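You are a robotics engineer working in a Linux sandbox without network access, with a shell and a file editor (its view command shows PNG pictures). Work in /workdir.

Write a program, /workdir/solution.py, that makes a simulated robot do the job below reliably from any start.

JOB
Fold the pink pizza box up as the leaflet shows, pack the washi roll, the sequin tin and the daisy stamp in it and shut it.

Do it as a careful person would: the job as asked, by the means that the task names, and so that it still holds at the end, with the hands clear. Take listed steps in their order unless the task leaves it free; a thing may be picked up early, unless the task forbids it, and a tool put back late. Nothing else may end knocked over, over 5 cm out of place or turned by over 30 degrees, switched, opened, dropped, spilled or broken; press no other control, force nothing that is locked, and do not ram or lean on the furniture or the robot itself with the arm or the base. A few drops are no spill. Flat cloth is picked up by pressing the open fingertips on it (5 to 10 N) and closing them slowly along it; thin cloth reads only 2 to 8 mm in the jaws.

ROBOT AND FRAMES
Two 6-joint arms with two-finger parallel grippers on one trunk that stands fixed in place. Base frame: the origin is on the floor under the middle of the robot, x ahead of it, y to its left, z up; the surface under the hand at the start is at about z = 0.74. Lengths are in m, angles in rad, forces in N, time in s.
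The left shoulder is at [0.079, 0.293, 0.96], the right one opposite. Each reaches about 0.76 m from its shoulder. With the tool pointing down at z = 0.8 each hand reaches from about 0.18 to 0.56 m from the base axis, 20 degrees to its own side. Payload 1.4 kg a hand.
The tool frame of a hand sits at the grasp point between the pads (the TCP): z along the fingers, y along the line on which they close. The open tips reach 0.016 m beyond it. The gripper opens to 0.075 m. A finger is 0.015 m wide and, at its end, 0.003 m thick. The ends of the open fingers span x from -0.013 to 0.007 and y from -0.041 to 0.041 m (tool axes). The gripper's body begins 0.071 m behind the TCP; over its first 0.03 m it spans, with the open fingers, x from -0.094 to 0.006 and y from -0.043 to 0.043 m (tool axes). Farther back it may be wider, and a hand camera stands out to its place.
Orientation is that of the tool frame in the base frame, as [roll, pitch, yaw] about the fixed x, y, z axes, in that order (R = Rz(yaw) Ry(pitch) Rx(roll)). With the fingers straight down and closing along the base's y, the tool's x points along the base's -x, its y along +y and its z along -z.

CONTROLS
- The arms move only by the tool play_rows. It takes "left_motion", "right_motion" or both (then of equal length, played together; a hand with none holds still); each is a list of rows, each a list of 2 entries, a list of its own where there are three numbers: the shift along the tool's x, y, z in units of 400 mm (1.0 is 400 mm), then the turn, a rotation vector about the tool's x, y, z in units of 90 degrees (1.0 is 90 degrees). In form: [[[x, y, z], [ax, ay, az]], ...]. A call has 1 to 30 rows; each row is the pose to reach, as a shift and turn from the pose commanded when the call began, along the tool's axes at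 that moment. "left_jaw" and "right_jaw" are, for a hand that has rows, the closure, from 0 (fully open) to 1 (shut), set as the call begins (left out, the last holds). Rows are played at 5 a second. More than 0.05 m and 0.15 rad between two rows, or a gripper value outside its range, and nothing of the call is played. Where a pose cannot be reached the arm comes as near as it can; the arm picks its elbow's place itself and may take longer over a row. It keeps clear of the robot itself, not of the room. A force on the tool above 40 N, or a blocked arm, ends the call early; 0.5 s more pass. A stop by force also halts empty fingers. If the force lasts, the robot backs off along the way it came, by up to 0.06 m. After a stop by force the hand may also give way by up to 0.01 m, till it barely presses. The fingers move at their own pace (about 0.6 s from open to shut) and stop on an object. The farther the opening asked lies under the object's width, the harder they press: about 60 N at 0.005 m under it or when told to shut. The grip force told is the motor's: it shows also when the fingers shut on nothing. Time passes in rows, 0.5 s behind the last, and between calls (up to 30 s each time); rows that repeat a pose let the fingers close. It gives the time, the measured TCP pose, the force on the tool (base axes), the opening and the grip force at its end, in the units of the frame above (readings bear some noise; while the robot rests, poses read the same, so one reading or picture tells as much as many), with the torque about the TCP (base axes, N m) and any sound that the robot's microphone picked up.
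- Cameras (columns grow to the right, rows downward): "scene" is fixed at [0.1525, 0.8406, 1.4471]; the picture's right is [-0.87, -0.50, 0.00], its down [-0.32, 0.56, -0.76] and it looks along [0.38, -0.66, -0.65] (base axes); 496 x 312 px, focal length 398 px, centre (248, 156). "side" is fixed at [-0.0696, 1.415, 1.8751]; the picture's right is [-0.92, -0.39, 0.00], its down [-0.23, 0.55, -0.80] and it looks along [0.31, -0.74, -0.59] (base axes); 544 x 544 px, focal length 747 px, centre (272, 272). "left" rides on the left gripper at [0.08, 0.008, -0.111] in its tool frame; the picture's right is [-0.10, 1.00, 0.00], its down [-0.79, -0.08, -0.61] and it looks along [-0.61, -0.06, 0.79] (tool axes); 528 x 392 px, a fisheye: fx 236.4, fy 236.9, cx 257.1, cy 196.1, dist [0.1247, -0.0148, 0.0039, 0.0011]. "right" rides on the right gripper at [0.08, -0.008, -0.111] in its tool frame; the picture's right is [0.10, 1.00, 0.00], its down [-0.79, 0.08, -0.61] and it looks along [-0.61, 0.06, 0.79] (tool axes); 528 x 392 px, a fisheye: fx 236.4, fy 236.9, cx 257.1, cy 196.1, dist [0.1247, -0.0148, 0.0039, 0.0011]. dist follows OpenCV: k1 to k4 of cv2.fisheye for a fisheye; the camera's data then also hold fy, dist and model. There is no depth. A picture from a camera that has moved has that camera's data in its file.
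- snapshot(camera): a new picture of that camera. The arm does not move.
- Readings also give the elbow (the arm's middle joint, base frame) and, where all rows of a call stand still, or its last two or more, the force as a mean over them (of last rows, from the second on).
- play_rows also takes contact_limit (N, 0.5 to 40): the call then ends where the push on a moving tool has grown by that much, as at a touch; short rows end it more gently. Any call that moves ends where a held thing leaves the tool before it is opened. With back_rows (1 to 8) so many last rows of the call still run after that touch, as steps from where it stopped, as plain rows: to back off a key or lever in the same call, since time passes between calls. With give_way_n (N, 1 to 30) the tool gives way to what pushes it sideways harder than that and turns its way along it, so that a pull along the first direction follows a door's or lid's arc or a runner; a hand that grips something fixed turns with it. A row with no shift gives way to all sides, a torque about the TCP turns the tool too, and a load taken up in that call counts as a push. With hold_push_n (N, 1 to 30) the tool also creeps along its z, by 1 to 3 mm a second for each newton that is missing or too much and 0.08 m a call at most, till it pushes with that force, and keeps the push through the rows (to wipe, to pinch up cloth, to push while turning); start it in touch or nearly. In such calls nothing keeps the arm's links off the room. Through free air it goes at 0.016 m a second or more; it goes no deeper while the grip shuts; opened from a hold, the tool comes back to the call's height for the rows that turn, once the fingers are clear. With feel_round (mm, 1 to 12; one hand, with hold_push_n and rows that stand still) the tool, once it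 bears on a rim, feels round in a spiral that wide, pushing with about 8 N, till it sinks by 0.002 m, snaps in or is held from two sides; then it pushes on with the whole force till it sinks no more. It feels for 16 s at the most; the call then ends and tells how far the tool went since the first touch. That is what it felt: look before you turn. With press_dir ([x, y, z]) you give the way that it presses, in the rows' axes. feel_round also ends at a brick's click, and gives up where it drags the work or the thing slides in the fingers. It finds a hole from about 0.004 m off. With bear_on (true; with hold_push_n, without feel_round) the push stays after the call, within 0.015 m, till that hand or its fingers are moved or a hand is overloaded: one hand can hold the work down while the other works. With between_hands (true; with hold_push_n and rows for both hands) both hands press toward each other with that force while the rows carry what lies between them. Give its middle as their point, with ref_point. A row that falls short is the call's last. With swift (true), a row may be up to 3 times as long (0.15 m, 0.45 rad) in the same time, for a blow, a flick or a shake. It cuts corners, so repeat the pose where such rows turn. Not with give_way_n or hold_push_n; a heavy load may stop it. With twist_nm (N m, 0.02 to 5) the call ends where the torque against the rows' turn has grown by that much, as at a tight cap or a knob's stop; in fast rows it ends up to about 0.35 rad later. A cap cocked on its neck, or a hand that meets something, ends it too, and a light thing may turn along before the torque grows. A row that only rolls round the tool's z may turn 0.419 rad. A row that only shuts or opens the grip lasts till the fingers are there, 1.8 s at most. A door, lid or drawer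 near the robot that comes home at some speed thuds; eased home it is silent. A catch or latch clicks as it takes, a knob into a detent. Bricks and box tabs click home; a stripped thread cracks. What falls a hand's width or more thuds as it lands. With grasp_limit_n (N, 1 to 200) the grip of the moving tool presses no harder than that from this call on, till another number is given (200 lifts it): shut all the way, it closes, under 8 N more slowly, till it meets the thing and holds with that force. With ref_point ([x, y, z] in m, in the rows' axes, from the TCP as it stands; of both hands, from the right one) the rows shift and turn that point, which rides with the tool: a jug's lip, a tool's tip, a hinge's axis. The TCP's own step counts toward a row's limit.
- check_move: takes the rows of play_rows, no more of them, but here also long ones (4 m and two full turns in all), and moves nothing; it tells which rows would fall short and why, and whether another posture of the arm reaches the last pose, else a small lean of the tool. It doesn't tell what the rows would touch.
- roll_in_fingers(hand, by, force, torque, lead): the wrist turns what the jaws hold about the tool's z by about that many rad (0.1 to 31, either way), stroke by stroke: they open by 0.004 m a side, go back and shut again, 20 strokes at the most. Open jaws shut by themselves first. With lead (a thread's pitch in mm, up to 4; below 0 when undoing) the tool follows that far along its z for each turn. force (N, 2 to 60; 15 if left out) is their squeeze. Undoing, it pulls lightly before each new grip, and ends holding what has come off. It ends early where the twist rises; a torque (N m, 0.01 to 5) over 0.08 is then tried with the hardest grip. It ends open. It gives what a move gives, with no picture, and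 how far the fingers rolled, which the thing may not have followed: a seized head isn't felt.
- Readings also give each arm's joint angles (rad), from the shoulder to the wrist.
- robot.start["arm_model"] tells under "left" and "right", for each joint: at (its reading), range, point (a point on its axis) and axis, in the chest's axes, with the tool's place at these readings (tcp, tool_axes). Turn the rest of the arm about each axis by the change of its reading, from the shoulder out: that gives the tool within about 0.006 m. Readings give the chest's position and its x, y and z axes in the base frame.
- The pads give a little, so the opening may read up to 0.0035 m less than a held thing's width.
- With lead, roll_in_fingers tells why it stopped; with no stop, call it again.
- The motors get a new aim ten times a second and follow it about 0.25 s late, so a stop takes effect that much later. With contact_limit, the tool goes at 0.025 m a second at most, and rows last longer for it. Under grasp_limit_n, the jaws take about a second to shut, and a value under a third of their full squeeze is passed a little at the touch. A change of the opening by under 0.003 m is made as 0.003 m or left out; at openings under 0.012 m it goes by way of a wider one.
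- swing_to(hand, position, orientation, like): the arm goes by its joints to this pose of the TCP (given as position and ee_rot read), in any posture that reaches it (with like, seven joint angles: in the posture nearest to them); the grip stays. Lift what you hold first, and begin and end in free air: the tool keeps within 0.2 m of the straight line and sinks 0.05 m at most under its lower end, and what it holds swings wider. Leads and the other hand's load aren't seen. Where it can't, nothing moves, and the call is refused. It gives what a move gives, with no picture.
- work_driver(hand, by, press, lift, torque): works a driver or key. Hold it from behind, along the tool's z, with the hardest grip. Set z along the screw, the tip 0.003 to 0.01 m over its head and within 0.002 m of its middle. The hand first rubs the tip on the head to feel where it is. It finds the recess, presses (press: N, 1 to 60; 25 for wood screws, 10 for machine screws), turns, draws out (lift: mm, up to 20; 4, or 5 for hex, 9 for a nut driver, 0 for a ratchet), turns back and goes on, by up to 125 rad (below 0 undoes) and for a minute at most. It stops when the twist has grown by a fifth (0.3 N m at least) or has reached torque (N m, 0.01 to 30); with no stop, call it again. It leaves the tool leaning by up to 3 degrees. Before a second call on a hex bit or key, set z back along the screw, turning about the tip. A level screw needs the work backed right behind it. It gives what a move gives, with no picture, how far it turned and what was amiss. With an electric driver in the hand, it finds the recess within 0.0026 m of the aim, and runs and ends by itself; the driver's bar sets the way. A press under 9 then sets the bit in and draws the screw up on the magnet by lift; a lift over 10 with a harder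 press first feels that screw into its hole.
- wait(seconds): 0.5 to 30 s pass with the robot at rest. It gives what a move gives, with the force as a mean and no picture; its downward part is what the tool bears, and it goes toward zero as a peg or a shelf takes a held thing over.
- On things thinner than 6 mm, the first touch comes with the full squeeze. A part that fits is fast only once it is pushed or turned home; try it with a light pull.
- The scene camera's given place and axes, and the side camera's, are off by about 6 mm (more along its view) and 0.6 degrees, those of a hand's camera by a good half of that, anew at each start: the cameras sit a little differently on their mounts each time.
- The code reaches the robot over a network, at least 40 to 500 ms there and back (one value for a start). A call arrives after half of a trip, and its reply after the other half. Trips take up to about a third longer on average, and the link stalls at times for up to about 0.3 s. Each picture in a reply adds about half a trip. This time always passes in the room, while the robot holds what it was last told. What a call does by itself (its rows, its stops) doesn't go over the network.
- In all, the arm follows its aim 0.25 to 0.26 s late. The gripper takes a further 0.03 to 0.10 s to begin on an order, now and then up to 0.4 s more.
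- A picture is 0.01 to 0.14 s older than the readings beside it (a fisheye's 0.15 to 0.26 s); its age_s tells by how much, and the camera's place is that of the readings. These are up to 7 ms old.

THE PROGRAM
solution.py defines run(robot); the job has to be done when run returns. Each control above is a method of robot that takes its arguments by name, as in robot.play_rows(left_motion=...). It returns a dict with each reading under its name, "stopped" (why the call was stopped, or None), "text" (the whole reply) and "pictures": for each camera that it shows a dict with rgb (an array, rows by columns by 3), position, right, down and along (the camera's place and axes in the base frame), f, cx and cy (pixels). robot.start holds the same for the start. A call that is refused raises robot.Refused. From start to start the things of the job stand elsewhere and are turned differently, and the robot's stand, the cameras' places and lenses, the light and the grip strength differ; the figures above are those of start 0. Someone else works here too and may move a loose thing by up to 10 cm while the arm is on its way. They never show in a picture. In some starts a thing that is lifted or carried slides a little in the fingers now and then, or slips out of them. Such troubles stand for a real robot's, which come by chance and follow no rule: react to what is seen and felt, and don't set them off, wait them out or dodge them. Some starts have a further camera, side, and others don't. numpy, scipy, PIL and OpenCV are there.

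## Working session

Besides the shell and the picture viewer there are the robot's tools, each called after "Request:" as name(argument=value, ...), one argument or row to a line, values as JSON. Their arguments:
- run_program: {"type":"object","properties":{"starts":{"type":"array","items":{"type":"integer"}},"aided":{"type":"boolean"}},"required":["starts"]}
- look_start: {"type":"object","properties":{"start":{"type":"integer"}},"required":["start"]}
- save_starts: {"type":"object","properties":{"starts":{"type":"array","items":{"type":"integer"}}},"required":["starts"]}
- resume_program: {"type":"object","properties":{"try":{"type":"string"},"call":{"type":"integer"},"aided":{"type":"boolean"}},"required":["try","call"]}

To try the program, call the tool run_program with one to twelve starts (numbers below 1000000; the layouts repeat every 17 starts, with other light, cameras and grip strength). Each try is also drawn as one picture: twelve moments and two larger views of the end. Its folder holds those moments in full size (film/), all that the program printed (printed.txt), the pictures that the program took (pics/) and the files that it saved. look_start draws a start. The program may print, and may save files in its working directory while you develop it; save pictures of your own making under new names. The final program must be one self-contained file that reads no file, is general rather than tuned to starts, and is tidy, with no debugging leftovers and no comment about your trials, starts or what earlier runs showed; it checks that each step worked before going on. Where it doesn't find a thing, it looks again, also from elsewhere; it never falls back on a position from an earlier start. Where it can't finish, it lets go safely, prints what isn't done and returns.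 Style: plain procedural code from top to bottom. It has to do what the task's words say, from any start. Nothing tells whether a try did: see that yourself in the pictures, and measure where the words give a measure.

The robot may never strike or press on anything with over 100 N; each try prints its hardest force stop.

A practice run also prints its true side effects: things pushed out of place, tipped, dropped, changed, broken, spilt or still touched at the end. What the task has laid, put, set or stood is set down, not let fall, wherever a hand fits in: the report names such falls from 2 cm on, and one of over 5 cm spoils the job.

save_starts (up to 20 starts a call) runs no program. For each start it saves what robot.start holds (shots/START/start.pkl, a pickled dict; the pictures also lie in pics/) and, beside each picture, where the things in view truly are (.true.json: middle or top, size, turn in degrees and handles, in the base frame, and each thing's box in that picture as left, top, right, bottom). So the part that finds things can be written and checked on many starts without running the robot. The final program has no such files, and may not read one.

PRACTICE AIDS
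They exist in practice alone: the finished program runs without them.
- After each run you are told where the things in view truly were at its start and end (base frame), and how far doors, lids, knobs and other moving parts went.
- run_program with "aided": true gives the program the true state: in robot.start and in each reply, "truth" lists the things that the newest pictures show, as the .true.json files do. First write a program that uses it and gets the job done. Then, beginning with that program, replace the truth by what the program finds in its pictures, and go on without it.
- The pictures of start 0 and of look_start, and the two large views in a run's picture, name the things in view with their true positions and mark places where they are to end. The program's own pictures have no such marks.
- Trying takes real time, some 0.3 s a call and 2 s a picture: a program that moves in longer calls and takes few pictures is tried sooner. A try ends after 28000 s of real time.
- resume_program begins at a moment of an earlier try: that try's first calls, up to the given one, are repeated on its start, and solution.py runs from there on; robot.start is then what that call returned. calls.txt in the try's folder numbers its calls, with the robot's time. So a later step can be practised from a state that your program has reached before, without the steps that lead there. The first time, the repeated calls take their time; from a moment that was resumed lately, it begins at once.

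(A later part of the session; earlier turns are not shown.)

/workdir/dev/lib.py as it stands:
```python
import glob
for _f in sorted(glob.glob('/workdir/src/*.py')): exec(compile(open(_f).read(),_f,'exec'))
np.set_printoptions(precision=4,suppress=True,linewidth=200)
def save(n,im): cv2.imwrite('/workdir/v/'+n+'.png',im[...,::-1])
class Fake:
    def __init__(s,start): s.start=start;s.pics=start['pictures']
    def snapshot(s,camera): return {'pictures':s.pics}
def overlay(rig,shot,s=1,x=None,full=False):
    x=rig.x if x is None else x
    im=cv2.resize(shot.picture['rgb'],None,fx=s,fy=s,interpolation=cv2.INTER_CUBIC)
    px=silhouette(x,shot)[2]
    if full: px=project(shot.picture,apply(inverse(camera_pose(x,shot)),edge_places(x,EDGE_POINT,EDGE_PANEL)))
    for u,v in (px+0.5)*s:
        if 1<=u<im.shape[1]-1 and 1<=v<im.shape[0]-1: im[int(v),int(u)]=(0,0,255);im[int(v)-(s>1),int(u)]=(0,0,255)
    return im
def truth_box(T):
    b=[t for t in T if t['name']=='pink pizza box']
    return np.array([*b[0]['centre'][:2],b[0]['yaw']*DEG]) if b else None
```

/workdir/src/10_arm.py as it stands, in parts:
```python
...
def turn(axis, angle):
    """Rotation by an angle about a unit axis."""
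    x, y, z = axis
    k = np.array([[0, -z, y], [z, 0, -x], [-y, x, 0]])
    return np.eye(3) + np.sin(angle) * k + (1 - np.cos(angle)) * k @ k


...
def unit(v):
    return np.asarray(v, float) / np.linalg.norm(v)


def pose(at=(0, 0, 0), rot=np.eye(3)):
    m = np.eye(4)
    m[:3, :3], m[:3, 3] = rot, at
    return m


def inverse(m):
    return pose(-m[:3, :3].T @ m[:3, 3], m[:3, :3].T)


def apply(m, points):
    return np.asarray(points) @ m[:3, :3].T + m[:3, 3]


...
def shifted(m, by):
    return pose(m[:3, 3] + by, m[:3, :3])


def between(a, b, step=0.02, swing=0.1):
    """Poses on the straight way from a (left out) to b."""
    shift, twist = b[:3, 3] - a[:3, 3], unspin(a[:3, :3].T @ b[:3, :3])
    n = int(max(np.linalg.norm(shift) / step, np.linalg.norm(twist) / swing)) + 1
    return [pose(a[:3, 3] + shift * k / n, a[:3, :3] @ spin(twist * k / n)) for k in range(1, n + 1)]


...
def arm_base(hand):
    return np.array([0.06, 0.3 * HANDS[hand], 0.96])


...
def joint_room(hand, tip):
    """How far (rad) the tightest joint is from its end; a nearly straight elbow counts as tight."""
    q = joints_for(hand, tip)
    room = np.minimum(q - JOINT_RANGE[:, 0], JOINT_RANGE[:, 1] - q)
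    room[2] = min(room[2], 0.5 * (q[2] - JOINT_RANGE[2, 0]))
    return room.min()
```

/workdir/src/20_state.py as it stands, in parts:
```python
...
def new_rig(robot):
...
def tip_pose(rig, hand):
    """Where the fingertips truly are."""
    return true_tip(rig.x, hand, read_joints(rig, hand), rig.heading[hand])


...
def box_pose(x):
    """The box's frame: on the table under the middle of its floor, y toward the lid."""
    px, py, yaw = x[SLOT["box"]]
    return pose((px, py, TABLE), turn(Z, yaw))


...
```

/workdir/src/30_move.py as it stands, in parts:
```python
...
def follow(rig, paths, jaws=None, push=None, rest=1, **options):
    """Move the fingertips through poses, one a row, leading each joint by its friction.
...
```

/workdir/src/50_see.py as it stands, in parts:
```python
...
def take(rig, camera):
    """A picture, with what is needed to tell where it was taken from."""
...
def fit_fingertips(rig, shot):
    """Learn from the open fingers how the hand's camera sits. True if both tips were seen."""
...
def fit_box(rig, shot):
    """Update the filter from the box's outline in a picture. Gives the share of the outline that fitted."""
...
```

```bash
cd /workdir/dev; cat > harness.py <<'E'
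import sys,pickle,time,os,traceback
import lib
from lib import *
SHORT={'left side':'Ls','right side':'Rs','left front ear':'Lfe','right front ear':'Rfe','left back ear':'Lbe','right back ear':'Rbe','front wall':'fw','wall top':'top','inner wall':'in','back wall':'bw','lid':'lid','left lid wing':'Lw','right lid wing':'Rw','lid flap':'flap'}
class Spy:
    def __init__(s,robot): s.r=robot;s.start=robot.start;s.Refused=robot.Refused;s.n=0;s.log=[];s.truth=robot.start.get('truth',[]);s.rig=None;s.t=robot.start['time']
    def __getattr__(s,name):
        def f(**kw):
            s.n+=1
            r=getattr(s.r,name)(**kw)
            if 'truth' in r: s.truth=r['truth']
            s.t=r.get('time',s.t)
            odd=[k+': '+str(r[k]) for k in r if 'sound' in k or 'heard' in k or 'micro' in k]
            if odd: print('   [%d]'%s.n,odd)
            s.log.append(dict(n=s.n,name=name,kw=kw,r={k:v for k,v in r.items() if k!='text'},rig=pack(s.rig) if s.rig else None))
            return r
        return f
def pack(rig):
    import copy
    return {k:copy.deepcopy(v) for k,v in vars(rig).items() if k!='robot'}
def angles(rig):
    return {SHORT[t['name'][15:]]:t['now'] for t in rig.robot.truth if 'now' in t}
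def tell(rig,tag='',hands=(),keys=None):
    a=angles(rig);b=[t for t in rig.robot.truth if t['name']=='pink pizza box']
    s=f"[{rig.robot.n} {rig.robot.t:.0f}s] {tag} "+' '.join(f'{k}={a[k]:.0f}' for k in SHORT.values() if k in a and (abs(a[k])>0.9 if keys is None else k in keys))
    if b: s+=f" box {b[0]['centre'][0]*1e3:.0f},{b[0]['centre'][1]*1e3:.0f},{b[0]['yaw']:.0f}"+(f" tilt {b[0]['tilt']}" if b[0]['tilt'] else '')
    B=inverse(box_pose(rig.x))
    for h in hands:
        p=(B@tip_pose(rig,h))[:3,3]*1e3;e=p-(B@rig.aim[h])[:3,3]*1e3
        s+=f" |{h[0]} at {p[0]:.0f},{p[1]:.0f},{p[2]:.1f} err {e[0]:.1f},{e[1]:.1f},{e[2]:.1f} F {np.round(B[:3,:3]@rig.reply[h+'_wrist_force'],0)}"
    print(s)
def mark(rig,name):
    d=pack(rig);d['n']=rig.robot.n
    pickle.dump(d,open(f'mark_{name}.pkl','wb'));print(f'MARK {name} call {rig.robot.n}')
def begin(robot,resume=None):
    spy=Spy(robot)
    if resume:
        d=pickle.load(open('/workdir/runs/%s/mark_%s.pkl'%resume,'rb'));spy.n=d.pop('n')
        rig=SimpleNamespace(robot=spy,**d)
        if 'left_position' in robot.start: rig.reply=robot.start
    else: rig=new_rig(spy)
    spy.rig=rig
    return rig
def finish(rig): pickle.dump(rig.robot.log,open('log.pkl','wb'))
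E
cat > ../src/60_hand.py <<'E'
# ---------------------------------------------------------------- placing a hand

def hand_pose(hand, at, pointing, closing):
    """Fingertips at a place, pointing one way and closing along another; the wrist the easier way round."""
    z = unit(pointing)
    y = unit(closing - (closing @ z) * z)
    choices = [pose(at, np.array([np.cross(s * y, z), s * y, z]).T) for s in (1, -1)]
    return max(choices, key=lambda tip: joint_room(hand, tip))


def easy_pose(hand, at, tilt, roll=0.0):
    """Fingertips at a place, tilted away from the shoulder and rolled from the middle of the wrist's range."""
    out = np.asarray(at) - arm_base(hand)
    return pose(at, turn(Z, np.arctan2(out[1], out[0])) @ turn(Y, -tilt * DEG) @ turn(Z, roll * DEG) @ DOWN)


def parked(hand):
    return easy_pose(hand, (0.27, 0.42 * HANDS[hand], 0.93), 0)
E
cd ..; cat > solution.py <<'E'
import sys; sys.path.insert(0,'/workdir/dev')
from harness import *
def run(robot):
    rig=begin(robot)
    try: work(rig)
    finally: finish(rig)
def work(rig):
    rig.x[SLOT['box']]=truth_box(rig.robot.truth)
    B=box_pose(rig.x)
    follow(rig,{h:between(rig.aim[h],parked(h),0.04,0.14) for h in HANDS})
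    print(fit_box(rig,take(rig,'scene')))
    for h in ('right','left'):
        for k,(tilt,roll,z) in enumerate(((15,0,0.16),(30,-60,0.10),(35,50,0.08),(25,0,0.07))):
            out=unit((B[:3,3]-arm_base(h))*[1,1,0])
            go(rig,h,easy_pose(h,B[:3,3]-0.06*out+Z*z,tilt,roll),step=0.035,swing=0.13)
            shot=take(rig,h)
            if k==0: print(fit_fingertips(rig,shot))
            print(h,fit_box(rig,shot));tell(rig,'',[h])
        if h=='right': go(rig,h,easy_pose(h,(0.33,-0.1,0.9),20),step=0.035)
    B=box_pose(rig.x);bx=B[:3,0]
    P=lambda x,y,z:apply(B,np.array([x,y,z])*MM)
    L=lambda x,y,z:hand_pose('left',P(x,y,z),bx*np.sin(30*DEG)-Z*np.cos(30*DEG),bx)
    go(rig,'left',L(-140,0,60),jaw=1,step=0.03)
    go(rig,'right',easy_pose('right',P(35,0,30),30),jaw=1,step=0.03);tell(rig,'over',['right'])
    go(rig,'right',easy_pose('right',P(35,0,7),30),step=0.005);tell(rig,'near',['right'])
    for f in (2,5,8):
        go(rig,'right',easy_pose('right',P(35,0,5),30),push={'right':-Z*f},rest=3);tell(rig,'press%d'%f,['right'])
    go(rig,'left',L(-138,0,15),step=0.01);fit_box(rig,take(rig,'left'));tell(rig,'over',['left'])
    take(rig,'scene')
    mark(rig,'held')
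    B=box_pose(rig.x)
    go(rig,'left',L(-136,0,1),step=0.005,push={'left':-Z*2});tell(rig,'table',['left'])
    go(rig,'left',L(-125,0,1),step=0.004,push={'left':-Z*1.5+bx*3});tell(rig,'edge',['left'])
    take(rig,'left')
    for a0,a1 in ((0,10),(10,25),(25,45)):
        A=np.arange(a0+2.5,a1+0.1,2.5)*DEG
        follow(rig,{'left':[L(-76.5-48.5*np.cos(a),0,1+48.5*np.sin(a)) for a in A]},push={'left':[2.5*(bx*np.cos(a)-Z*np.sin(a)*0.5) for a in A]});tell(rig,'arc%d'%a1,['left'])
    take(rig,'left');take(rig,'scene')
    mark(rig,'lifted')
E
```

```text
(no output)
```

Request:
run_program(
  starts=[8],
  aided=true,
)

```text
start 8: the program ran to its end; ended at 73 s after 36 calls; force stops 0; side effects: swap box is still touched; picture: runs/007_start8/film.png
truly, at the start (base frame, m): pink pizza box middle [0.38, 0.124, 0.741], turned -89.0 degrees; washi roll middle [0.336, -0.255, 0.752], turned -18.0 degrees; pink pizza box inside top [0.382, 0.124, 0.743], turned -89.0 degrees; sequin tin middle [0.381, -0.194, 0.752], turned -6.0 degrees; daisy stamp middle [0.384, -0.119, 0.753], turned -26.0 degrees; goods tray middle [0.37, -0.19, 0.746], turned -18.0 degrees; pink pizza box right front ear middle [0.288, 0.021, 0.741], turned to -0.0 degrees (shut 90.0, open 0.0); pink pizza box wall top middle [0.26, 0.121, 0.741], turned to -0.0 degrees (shut 90.0, open 0.0); pink pizza box front wall middle [0.287, 0.122, 0.741], turned to -0.0 degrees (shut 90.0, open 0.0); pink pizza box inner wall middle [0.233, 0.121, 0.741], turned to 0.0 degrees (shut 90.0, open 0.0); pink pizza box right side middle [0.383, 0.023, 0.741], turned to -0.0 degrees (shut 90.0, open 0.0); pink pizza box left front ear middle [0.283, 0.222, 0.741], turned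 to -0.0 degrees (shut 90.0, open 0.0); pink pizza box left side middle [0.378, 0.224, 0.741], turned to -0.0 degrees (shut 90.0, open 0.0); pink pizza box right back ear middle [0.475, 0.025, 0.741], turned to 0.0 degrees (shut 90.0, open 0.0); pink pizza box back wall middle [0.474, 0.126, 0.741], turned to -0.0 degrees (shut 90.0, open 0.0); pink pizza box left back ear middle [0.471, 0.226, 0.741], turned to 0.0 degrees (shut 90.0, open 0.0)
truly, at the end (base frame, m): pink pizza box middle [0.381, 0.124, 0.741], turned -89.0 degrees; washi roll middle [0.336, -0.255, 0.752], turned -18.0 degrees; pink pizza box inside top [0.383, 0.124, 0.743], turned -89.0 degrees; sequin tin middle [0.381, -0.194, 0.752], turned -6.0 degrees; daisy stamp middle [0.384, -0.119, 0.753], turned -26.0 degrees; pink pizza box left side middle [0.379, 0.225, 0.741], turned to 0.0 degrees (shut 90.0, open 0.0); pink pizza box right side middle [0.384, 0.024, 0.742], turned to 0.2 degrees (shut 90.0, open 0.0); pink pizza box front wall middle [0.288, 0.122, 0.741], turned to 0.0 degrees (shut 90.0, open 0.0); pink pizza box left front ear middle [0.284, 0.223, 0.742], turned to 0.0 degrees (shut 90.0, open 0.0); pink pizza box left back ear middle [0.472, 0.227, 0.742], turned to 0.1 degrees (shut 90.0, open 0.0); pink pizza box right front ear middle [0.289, 0.022, 0.742], turned to 0.0 degrees (shut 90.0, open 0.0); pink pizza box back wall middle [0.475, 0.126, 0.741], turned to 0.0 degrees (shut 90.0, open 0.0); pink pizza box right back ear middle [0.476, 0.026, 0.742], turned to 0.0 degrees (shut 90.0, open 0.0); pink pizza box wall top middle [0.261, 0.122, 0.742], turned to -0.0 degrees (shut 90.0, open 0.0); pink pizza box inner wall middle [0.234, 0.121, 0.742], turned to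 -0.0 degrees (shut 90.0, open 0.0); pink pizza box lid middle [0.563, 0.128, 0.742], turned to -0.0 degrees (shut 90.0, open 0.0)
truly, parts that move: pink pizza box right front ear turns from 90 (shut) to 0 (open) degrees: -0 at the start, -0 to -0 on the way, 0 at the end; pink pizza box wall top turns from 90 (shut) to 0 (open) degrees: -0 at the start, -0 to -0 on the way, -0 at the end; pink pizza box front wall turns from 90 (shut) to 0 (open) degrees: -0 at the start, -0 to -0 on the way, 0 at the end; pink pizza box inner wall turns from 90 (shut) to 0 (open) degrees: 0 at the start, 0 to 0 on the way, -0 at the end; pink pizza box right side turns from 90 (shut) to 0 (open) degrees: -0 at the start, -0 to 0.2 on the way, 0.2 at the end; pink pizza box left front ear turns from 90 (shut) to 0 (open) degrees: -0 at the start, -0 to -0 on the way, 0 at the end; pink pizza box left side turns from 90 (shut) to 0 (open) degrees: -0 at the start, -0 to -0 on the way, 0 at the end; pink pizza box right back ear turns from 90 (shut) to 0 (open) degrees: 0 at the start, 0 to 0 on the way, 0 at the end
0.3593220338983051
True
right 0.7561837455830389
[4 8s]   box 380,124,-89 |r at 63,-33,155.3 err 12.1,-2.8,-4.7 F [ 6. -4. -2.]
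right 0.755656108597285
[6 13s]   box 380,124,-89 |r at 49,-32,96.7 err 1.0,-0.2,-3.3 F [-4.  3. -0.]
right 0.75
[8 18s]   box 380,124,-89 |r at 52,-30,74.2 err 3.8,1.0,-5.8 F [-4.  2. -1.]
right 0.7545787545787546
[10 23s]   box 380,124,-89 |r at 49,-32,69.4 err 1.5,-1.0,-0.6 F [ 3. -3.  0.]
True
left 0.8102766798418972
[13 29s]   box 380,124,-89 |l at -36,-50,158.7 err -4.3,-4.9,-1.3 F [-2. -3. -2.]
left 0.7791666666666667
[15 34s]   box 380,124,-89 |l at -33,-45,97.9 err -1.2,-1.3,-2.1 F [ 2.  3. -0.]
left 0.8495575221238938
[17 39s]   box 380,124,-89 |l at -31,-49,76.2 err -0.8,-5.0,-3.8 F [0. 1. 0.]
left 0.7782258064516129
[19 44s]   box 380,124,-89 |l at -33,-45,67.4 err -2.5,-1.4,-2.6 F [-3. -3.  1.]
[21 51s] over  box 380,124,-89 |r at 38,-4,25.3 err 2.8,-4.5,-4.7 F [ 4. -3.  1.]
[22 53s] near  box 381,124,-89 |r at 36,-3,6.8 err 1.3,-2.6,-0.2 F [-0. -1.  3.]
[23 54s] press2  box 381,125,-89 |r at 36,-2,6.0 err 0.5,-2.1,1.0 F [ 4. -6.  6.]
[24 56s] press5  box 381,125,-89 |r at 36,-2,5.1 err 0.9,-2.2,0.1 F [ 2. -2.  8.]
[25 57s] press8  box 381,125,-89 |r at 36,-3,4.1 err 1.0,-3.0,-0.9 F [ 3. -4. 12.]
[27 59s] over  box 381,125,-89 |l at -137,-1,13.7 err 1.6,-1.6,-1.3 F [-1. -1.  2.]
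MARK held call 28
[29 63s] table  box 381,125,-89 |l at -139,-3,0.9 err -2.5,-3.5,-0.1 F [-4. -0.  8.]
[30 65s] edge  box 381,124,-89 |l at -126,-3,1.9 err -1.4,-3.4,0.9 F [-8.  3.  1.]
[32 67s] arc10  box 381,124,-89 |l at -117,-4,10.7 err 7.5,-3.5,1.3 F [-0.  1. -3.]
[33 69s] arc25  box 381,124,-89 |l at -114,-1,22.6 err 6.9,-1.3,1.1 F [-1.  0. -1.]
[34 72s] arc45  box 381,124,-89 |l at -105,-2,35.1 err 5.6,-2.1,-0.2 F [-1.  1. -2.]
MARK lifted call 36
```

```bash
cd /workdir; cat > dev/mont.py <<'E'
import sys,glob,cv2,numpy as np
run=sys.argv[1];sel=sys.argv[2];sc=float(sys.argv[3]) if len(sys.argv)>3 else 1;cols=int(sys.argv[4]) if len(sys.argv)>4 else 3
d=glob.glob(f'/workdir/runs/{run}*')[0]
fs=[f for f in sorted(glob.glob(d+'/pics/*.png')) if not f.split('/')[-1].startswith('000')]
if sel=='film': fs=sorted(glob.glob(d+'/film/*.png'))
else: fs=eval('fs[%s]'%sel) if ':' in sel else [fs[int(i)] for i in sel.split(',')]
ims=[]
for f in fs:
    im=cv2.imread(f)
    if 'left' in f or 'right' in f: im=im[:300]
    im=cv2.resize(im,None,fx=sc,fy=sc,interpolation=cv2.INTER_CUBIC if sc>=1 else cv2.INTER_AREA)
    cv2.putText(im,f.split('/')[-1][:-4],(4,14),0,0.5,(0,255,0),1);ims.append(im)
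H=max(i.shape[0] for i in ims);W=max(i.shape[1] for i in ims)
ims=[np.pad(i,((0,H-i.shape[0]),(0,W-i.shape[1]),(0,0))) for i in ims]
while len(ims)%cols: ims.append(ims[0]*0)
cv2.imwrite('/workdir/v/a.png',np.vstack([np.hstack(ims[i:i+cols]) for i in range(0,len(ims),cols)]))
E
python3 dev/mont.py 007 -5:-1 1.3 2
```

```text
(no output)
```

View /workdir/v/a.png

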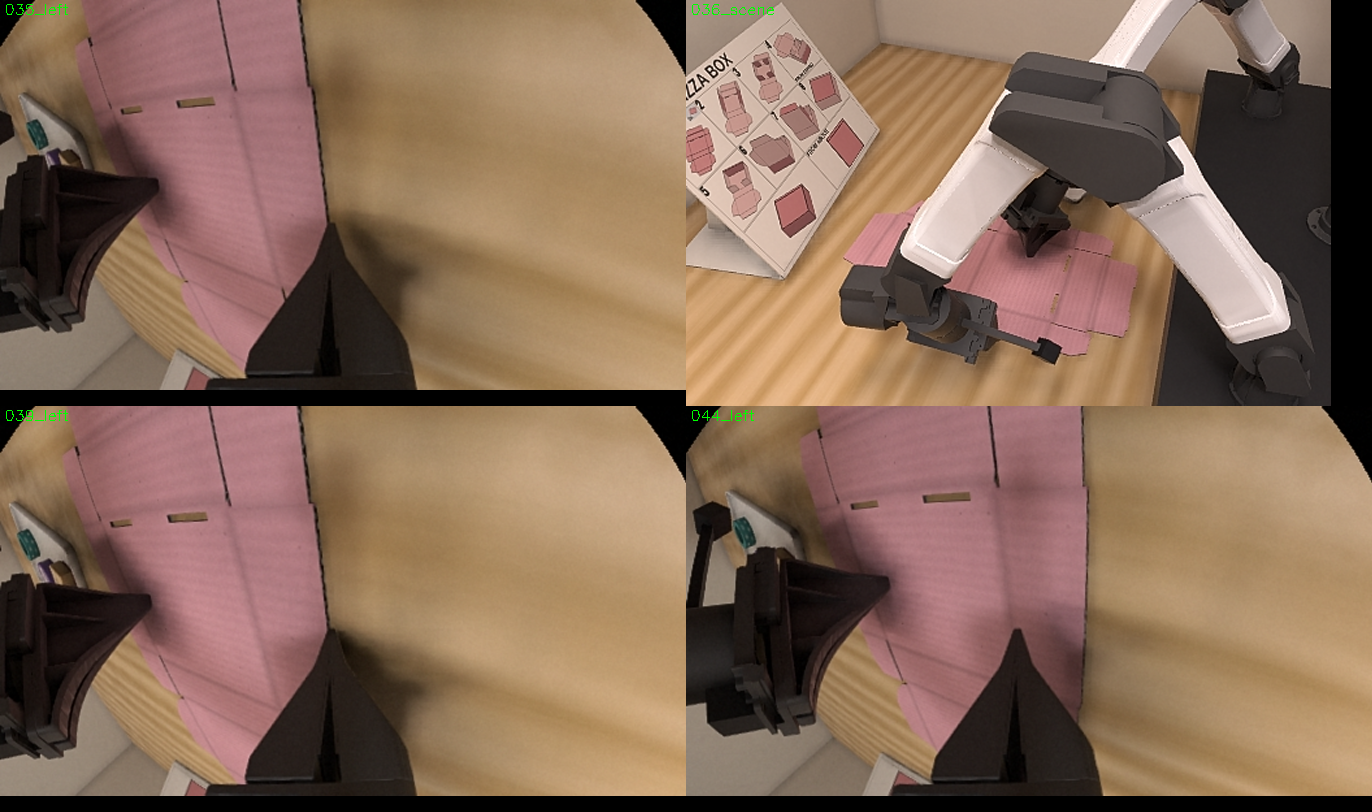

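```bash
cd /workdir; cat > solution.py <<'E'
import sys; sys.path.insert(0,'/workdir/dev')
from harness import *
def run(robot):
    rig=begin(robot,('007_start8','held'))
    try: work(rig)
    finally: finish(rig)
def work(rig):
    B=box_pose(rig.x);bx=B[:3,0]
    P=lambda x,y,z:apply(B,np.array([x,y,z])*MM)
    for jaw,lean,F in ((1,10,3),(0.6,25,3),(0.6,25,7),(1,10,7),(0.6,45,7)):
        def L(x,y,z):
            m=hand_pose('left',P(x,y,z),bx*np.sin(lean*DEG)-Z*np.cos(lean*DEG),bx)
            off=0.0375*(1-jaw) if jaw<1 else -0.002
            return shifted(m,off*m[:3,1]*np.sign(m[:3,1]@bx))
        go(rig,'left',L(-136,0,15),jaw=jaw,rest=3)
        go(rig,'left',L(-133,0,1),step=0.005,push={'left':-Z*1});tell(rig,f'{jaw} {lean} {F} table',['left'])
        go(rig,'left',L(-124.8,0,1),step=0.003,push={'left':-Z*1+bx*F},rest=2);tell(rig,'edge',['left'])
        for a0,a1 in ((0,5),(5,15)):
            A=np.arange(a0+1.25,a1+0.1,1.25)*DEG
            follow(rig,{'left':[L(-76.5-48.5*np.cos(a),0,1+48.5*np.sin(a)) for a in A]},push={'left':[F*(bx*np.cos(a)-Z*np.sin(a)) for a in A]});tell(rig,'arc%d'%a1,['left'])
        take(rig,'left')
        up=angles(rig)['Ls']>4
        go(rig,'left',shifted(rig.aim['left'],-bx*0.02),step=0.005);tell(rig,'off')
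        if up: go(rig,'left',L(-136,0,30),L(-110,0,30),L(-110,0,3),L(-110,0,20),step=0.01);tell(rig,'flat')
E
```

```text
(no output)
```

Request:
resume_program(
  try="007_start8",
  call=28,
  aided=true,
)

```text
start 8: the program ran to its end; ended at 123 s after 35 calls; force stops 0; side effects: swap box is still touched; picture: runs/008_start8/film.png
truly, at the start (base frame, m): pink pizza box middle [0.38, 0.124, 0.741], turned -89.0 degrees; washi roll middle [0.336, -0.255, 0.752], turned -18.0 degrees; pink pizza box inside top [0.382, 0.124, 0.743], turned -89.0 degrees; sequin tin middle [0.381, -0.194, 0.752], turned -6.0 degrees; daisy stamp middle [0.384, -0.119, 0.753], turned -26.0 degrees; goods tray middle [0.37, -0.19, 0.746], turned -18.0 degrees; pink pizza box right front ear middle [0.288, 0.021, 0.741], turned to -0.0 degrees (shut 90.0, open 0.0); pink pizza box wall top middle [0.26, 0.121, 0.741], turned to -0.0 degrees (shut 90.0, open 0.0); pink pizza box front wall middle [0.287, 0.122, 0.741], turned to -0.0 degrees (shut 90.0, open 0.0); pink pizza box inner wall middle [0.233, 0.121, 0.741], turned to 0.0 degrees (shut 90.0, open 0.0); pink pizza box right side middle [0.383, 0.023, 0.741], turned to -0.0 degrees (shut 90.0, open 0.0); pink pizza box left front ear middle [0.283, 0.222, 0.741], turned to -0.0 degrees (shut 90.0, open 0.0); pink pizza box left side middle [0.378, 0.224, 0.741], turned to -0.0 degrees (shut 90.0, open 0.0); pink pizza box right back ear middle [0.475, 0.025, 0.741], turned to 0.0 degrees (shut 90.0, open 0.0); pink pizza box back wall middle [0.474, 0.126, 0.741], turned to -0.0 degrees (shut 90.0, open 0.0); pink pizza box left back ear middle [0.471, 0.226, 0.741], turned to 0.0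 degrees (shut 90.0, open 0.0)
truly, at the end (base frame, m): pink pizza box middle [0.383, 0.122, 0.741], turned -89.0 degrees; washi roll middle [0.336, -0.255, 0.752], turned -18.0 degrees; pink pizza box inside top [0.384, 0.122, 0.743], turned -89.0 degrees; sequin tin middle [0.381, -0.194, 0.752], turned -6.0 degrees; daisy stamp middle [0.384, -0.119, 0.753], turned -26.0 degrees; pink pizza box left side middle [0.38, 0.223, 0.741], turned to 0.0 degrees (shut 90.0, open 0.0); pink pizza box right side middle [0.385, 0.021, 0.742], turned to 0.1 degrees (shut 90.0, open 0.0); pink pizza box front wall middle [0.289, 0.12, 0.742], turned to 0.0 degrees (shut 90.0, open 0.0); pink pizza box left front ear middle [0.285, 0.221, 0.742], turned to 0.1 degrees (shut 90.0, open 0.0); pink pizza box back wall middle [0.476, 0.124, 0.741], turned to 0.0 degrees (shut 90.0, open 0.0); pink pizza box right front ear middle [0.29, 0.02, 0.742], turned to 0.0 degrees (shut 90.0, open 0.0); pink pizza box left back ear middle [0.473, 0.225, 0.742], turned to 0.0 degrees (shut 90.0, open 0.0); pink pizza box right back ear middle [0.477, 0.024, 0.742], turned to 0.1 degrees (shut 90.0, open 0.0); pink pizza box wall top middle [0.262, 0.119, 0.742], turned to -0.0 degrees (shut 90.0, open 0.0); pink pizza box inner wall middle [0.235, 0.119, 0.742], turned to -0.0 degrees (shut 90.0, open 0.0); pink pizza box lid middle [0.564, 0.126, 0.742], turned to -0.0 degrees (shut 90.0, open 0.0)
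truly, parts that move: pink pizza box right front ear turns from 90 (shut) to 0 (open) degrees: -0 at the start, -0 to -0 on the way, 0 at the end; pink pizza box wall top turns from 90 (shut) to 0 (open) degrees: -0 at the start, -0 to -0 on the way, -0 at the end; pink pizza box front wall turns from 90 (shut) to 0 (open) degrees: -0 at the start, -0 to -0 on the way, 0 at the end; pink pizza box inner wall turns from 90 (shut) to 0 (open) degrees: 0 at the start, 0 to 0 on the way, -0 at the end; pink pizza box right side turns from 90 (shut) to 0 (open) degrees: -0 at the start, -0 to 0.1 on the way, 0.1 at the end; pink pizza box left front ear turns from 90 (shut) to 0 (open) degrees: -0 at the start, -0 to 0.1 on the way, 0.1 at the end; pink pizza box left side turns from 90 (shut) to 0 (open) degrees: -0 at the start, -0 to 2.2 on the way, 0 at the end; pink pizza box right back ear turns from 90 (shut) to 0 (open) degrees: 0 at the start, 0 to 0.1 on the way, 0.1 at the end
[30 66s] 1 10 3 table  box 381,125,-89 |l at -136,-2,0.5 err -1.4,-2.2,-0.1 F [-2.  2.  6.]
[31 67s] edge  box 381,125,-89 |l at -127,-1,0.8 err 0.2,-1.3,0.1 F [-5. -4.  4.]
[32 69s] arc5 Ls=2 box 381,125,-89 |l at -126,-2,3.3 err 0.4,-1.5,-1.6 F [-3.  0. -3.]
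[33 72s] arc15 Ls=1 box 381,125,-89 |l at -116,-2,12.0 err 9.4,-1.6,-1.2 F [-1. -0. -3.]
[35 74s] off Ls=1 box 381,125,-89
[37 78s] 0.6 25 3 table Ls=1 box 381,125,-89 |l at -120,-2,7.5 err -0.6,-1.6,0.2 F [-3. -0.  6.]
[38 79s] edge  box 381,125,-89 |l at -111,-1,8.2 err 0.0,-0.7,0.9 F [-6.  2.  5.]
[39 81s] arc5  box 382,125,-89 |l at -111,-2,9.0 err 0.2,-1.7,-2.5 F [-4.  0. -3.]
[40 84s] arc15 Ls=1 box 382,125,-89 |l at -100,-1,21.5 err 9.9,-0.9,1.6 F [ 1.  0. -2.]
[42 86s] off Ls=1 box 382,125,-89
[44 89s] 0.6 25 7 table Ls=1 box 382,125,-89 |l at -120,-4,7.5 err -0.8,-4.0,0.2 F [-4.  0.  6.]
[45 91s] edge  box 382,124,-89 |l at -109,-3,9.1 err 1.9,-2.9,1.8 F [-9.  4.  2.]
[46 93s] arc5  box 382,124,-89 |l at -109,-3,9.7 err 2.2,-3.5,-1.9 F [-6. -1. -2.]
[47 95s] arc15  box 382,124,-89 |l at -89,-5,22.8 err 20.5,-4.6,2.9 F [ 1. -1. -2.]
[49 98s] off  box 382,124,-89
[51 101s] 1 10 7 table  box 382,124,-89 |l at -135,-4,0.5 err -0.4,-4.4,-0.2 F [-3. -1.  6.]
[52 103s] edge  box 382,123,-89 |l at -124,-4,0.9 err 2.8,-3.9,0.2 F [-9. -5.  4.]
[53 105s] arc5 Ls=1 box 382,123,-89 |l at -124,-4,2.5 err 3.0,-3.6,-2.4 F [-7. -1. -3.]
[54 107s] arc15 Ls=1 box 382,123,-89 |l at -99,-2,13.6 err 25.9,-1.7,0.3 F [ 0. -1. -3.]
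[56 110s] off Ls=1 box 382,123,-89
[58 114s] 0.6 45 7 table Ls=1 box 382,123,-89 |l at -124,1,12.9 err -1.3,1.1,1.3 F [-3.  1.  5.]
[59 116s] edge  box 382,122,-89 |l at -111,-3,14.3 err 3.2,-3.3,2.7 F [-8.  3. -1.]
[60 118s] arc5  box 382,122,-89 |l at -98,-5,23.4 err 16.1,-5.1,7.6 F [-0.  1. -2.]
[61 120s] arc15  box 383,122,-89 |l at -96,-4,31.0 err 17.1,-4.2,6.8 F [-2.  3. -3.]
[63 123s] off  box 383,122,-89
```

```bash
cd /workdir; cat > solution.py <<'E'
import sys; sys.path.insert(0,'/workdir/dev')
from harness import *
def run(robot):
    rig=begin(robot,('007_start8','held'))
    try: work(rig)
    finally: finish(rig)
def work(rig):
    B=box_pose(rig.x);bx=B[:3,0]
    P=lambda x,y,z:apply(B,np.array([x,y,z])*MM)
    for jaw,lean,F in ((1,10,4),(0.6,20,4),(0.6,20,2),(0.6,35,4)):
        def L(x,y,z):
            m=hand_pose('left',P(x,y,z),bx*np.sin(lean*DEG)-Z*np.cos(lean*DEG),bx)
            off=0.0375*(1-jaw) if jaw<1 else -0.002
            return shifted(m,off*m[:3,1]*np.sign(m[:3,1]@bx))
        go(rig,'left',L(-136,0,15),jaw=jaw,rest=3)
        go(rig,'left',L(-133,0,1),step=0.005,push={'left':-Z*1})
        go(rig,'left',L(-124.8,0,1),step=0.003,push={'left':-Z*1+bx*F},rest=2)
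        print(jaw,lean,F)
        out=[];o=L(0,0,0)[:3,3]
        for z in range(1,12):
            follow(rig,{'left':[L(-124.8,0,z)]},push={'left':F*bx},rest=0)
            p=B[:3,:3].T@(tip_pose(rig,'left')[:3,3]-o)*1e3;f=B[:3,:3].T@rig.reply['left_wrist_force']
            out.append(f"({p[0]:.1f},{p[2]:.1f} a={angles(rig)['Ls']} F{f[0]:.0f},{f[2]:.0f})")
            if p[0]>-118: break
        print(' '.join(out))
        go(rig,'left',shifted(rig.aim['left'],-bx*0.02),step=0.005);tell(rig,'off',keys=['Ls'])
        if angles(rig)['Ls']>4: go(rig,'left',L(-136,0,30),L(-110,0,30),L(-110,0,3),L(-110,0,20),step=0.01);tell(rig,'flat')
E
```

```text
(no output)
```

Request:
resume_program(
  try="007_start8",
  call=28,
  aided=true,
)

```text
start 8: the program ran to its end; ended at 119 s after 44 calls; force stops 0; side effects: swap box is still touched; picture: runs/009_start8/film.png
truly, at the start (base frame, m): pink pizza box middle [0.38, 0.124, 0.741], turned -89.0 degrees; washi roll middle [0.336, -0.255, 0.752], turned -18.0 degrees; pink pizza box inside top [0.382, 0.124, 0.743], turned -89.0 degrees; sequin tin middle [0.381, -0.194, 0.752], turned -6.0 degrees; daisy stamp middle [0.384, -0.119, 0.753], turned -26.0 degrees; goods tray middle [0.37, -0.19, 0.746], turned -18.0 degrees; pink pizza box right front ear middle [0.288, 0.021, 0.741], turned to -0.0 degrees (shut 90.0, open 0.0); pink pizza box wall top middle [0.26, 0.121, 0.741], turned to -0.0 degrees (shut 90.0, open 0.0); pink pizza box front wall middle [0.287, 0.122, 0.741], turned to -0.0 degrees (shut 90.0, open 0.0); pink pizza box inner wall middle [0.233, 0.121, 0.741], turned to 0.0 degrees (shut 90.0, open 0.0); pink pizza box right side middle [0.383, 0.023, 0.741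], turned to -0.0 degrees (shut 90.0, open 0.0); pink pizza box left front ear middle [0.283, 0.222, 0.741], turned to -0.0 degrees (shut 90.0, open 0.0); pink pizza box left side middle [0.378, 0.224, 0.741], turned to -0.0 degrees (shut 90.0, open 0.0); pink pizza box right back ear middle [0.475, 0.025, 0.741], turned to 0.0 degrees (shut 90.0, open 0.0); pink pizza box back wall middle [0.474, 0.126, 0.741], turned to -0.0 degrees (shut 90.0, open 0.0); pink pizza box left back ear middle [0.471, 0.226, 0.741], turned to 0.0 degrees (shut 90.0, open 0.0)
truly, at the end (base frame, m): pink pizza box middle [0.382, 0.124, 0.741], turned -89.0 degrees; washi roll middle [0.336, -0.255, 0.752], turned -18.0 degrees; pink pizza box inside top [0.384, 0.124, 0.743], turned -89.0 degrees; sequin tin middle [0.381, -0.194, 0.752], turned -6.0 degrees; daisy stamp middle [0.384, -0.119, 0.753], turned -26.0 degrees; pink pizza box left side middle [0.38, 0.225, 0.741], turned to 0.0 degrees (shut 90.0, open 0.0); pink pizza box right side middle [0.384, 0.023, 0.742], turned to 0.0 degrees (shut 90.0, open 0.0); pink pizza box front wall middle [0.289, 0.122, 0.741], turned to 0.0 degrees (shut 90.0, open 0.0); pink pizza box left front ear middle [0.285, 0.223, 0.742], turned to -0.0 degrees (shut 90.0, open 0.0); pink pizza box left back ear middle [0.473, 0.226, 0.741], turned to 0.0 degrees (shut 90.0, open 0.0); pink pizza box right front ear middle [0.289, 0.022, 0.742], turned to 0.0 degrees (shut 90.0, open 0.0); pink pizza box back wall middle [0.475, 0.126, 0.741], turned to 0.0 degrees (shut 90.0, open 0.0); pink pizza box right back ear middle [0.477, 0.026, 0.742], turned to 0.0 degrees (shut 90.0, open 0.0); pink pizza box wall top middle [0.261, 0.122, 0.742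], turned to -0.0 degrees (shut 90.0, open 0.0); pink pizza box inner wall middle [0.234, 0.121, 0.742], turned to -0.0 degrees (shut 90.0, open 0.0); pink pizza box lid middle [0.563, 0.128, 0.742], turned to -0.0 degrees (shut 90.0, open 0.0)
truly, parts that move: pink pizza box right front ear turns from 90 (shut) to 0 (open) degrees: -0 at the start, -0 to -0 on the way, 0 at the end; pink pizza box wall top turns from 90 (shut) to 0 (open) degrees: -0 at the start, -0 to -0 on the way, -0 at the end; pink pizza box front wall turns from 90 (shut) to 0 (open) degrees: -0 at the start, -0 to -0 on the way, 0 at the end; pink pizza box inner wall turns from 90 (shut) to 0 (open) degrees: 0 at the start, 0 to 0 on the way, -0 at the end; pink pizza box right side turns from 90 (shut) to 0 (open) degrees: -0 at the start, -0 to -0 on the way, 0 at the end; pink pizza box left front ear turns from 90 (shut) to 0 (open) degrees: -0 at the start, -0 to -0 on the way, -0 at the end; pink pizza box left side turns from 90 (shut) to 0 (open) degrees: -0 at the start, -0 to 0.9 on the way, 0 at the end; pink pizza box right back ear turns from 90 (shut) to 0 (open) degrees: 0 at the start, 0 to 0 on the way, 0 at the end
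1 10 4
(-124.1,1.5 a=-0.0 F-5,2) (-123.7,2.1 a=0.1 F-4,-3) (-123.4,2.5 a=0.5 F-2,-3) (-123.2,2.6 a=0.6 F-1,-3) (-117.2,6.3 a=0.5 F-0,-3)
[37 74s] off Ls=0 box 382,125,-89
0.6 20 4
(-124.0,1.9 a=-0.0 F-6,5) (-124.0,2.3 a=-0.0 F-5,-1) (-123.5,2.3 a=0.0 F-3,-1) (-122.7,2.8 a=0.5 F-3,-3) (-123.1,3.5 a=0.9 F-1,-2) (-116.5,8.6 a=0.7 F0,-1)
[47 88s] off Ls=1 box 382,124,-89
0.6 20 2
(-124.3,1.6 a=0.6 F-1,3) (-123.9,1.8 a=0.6 F-1,-2) (-124.1,2.6 a=0.7 F-1,-2) (-123.3,4.8 a=0.6 F-0,-3) (-122.8,5.6 a=0.6 F-0,0) (-122.9,6.5 a=0.6 F-1,-2) (-122.4,7.1 a=0.6 F-1,-2) (-122.3,8.7 a=0.6 F0,-2) (-122.8,9.1 a=0.6 F-0,-3) (-122.0,11.6 a=0.6 F-1,-2) (-122.2,11.3 a=0.6 F-1,-2)
[62 106s] off Ls=1 box 382,124,-89
0.6 35 4
(-123.8,2.8 a=0.3 F-8,3) (-123.7,3.0 a=0.3 F-5,0) (-123.1,3.3 a=0.3 F-4,-2) (-122.8,4.3 a=0.3 F-2,-2) (-121.0,6.5 a=0.0 F-1,-2) (-117.4,9.2 a=0.0 F-2,-2)
[72 119s] off Ls=0 box 382,124,-89
```

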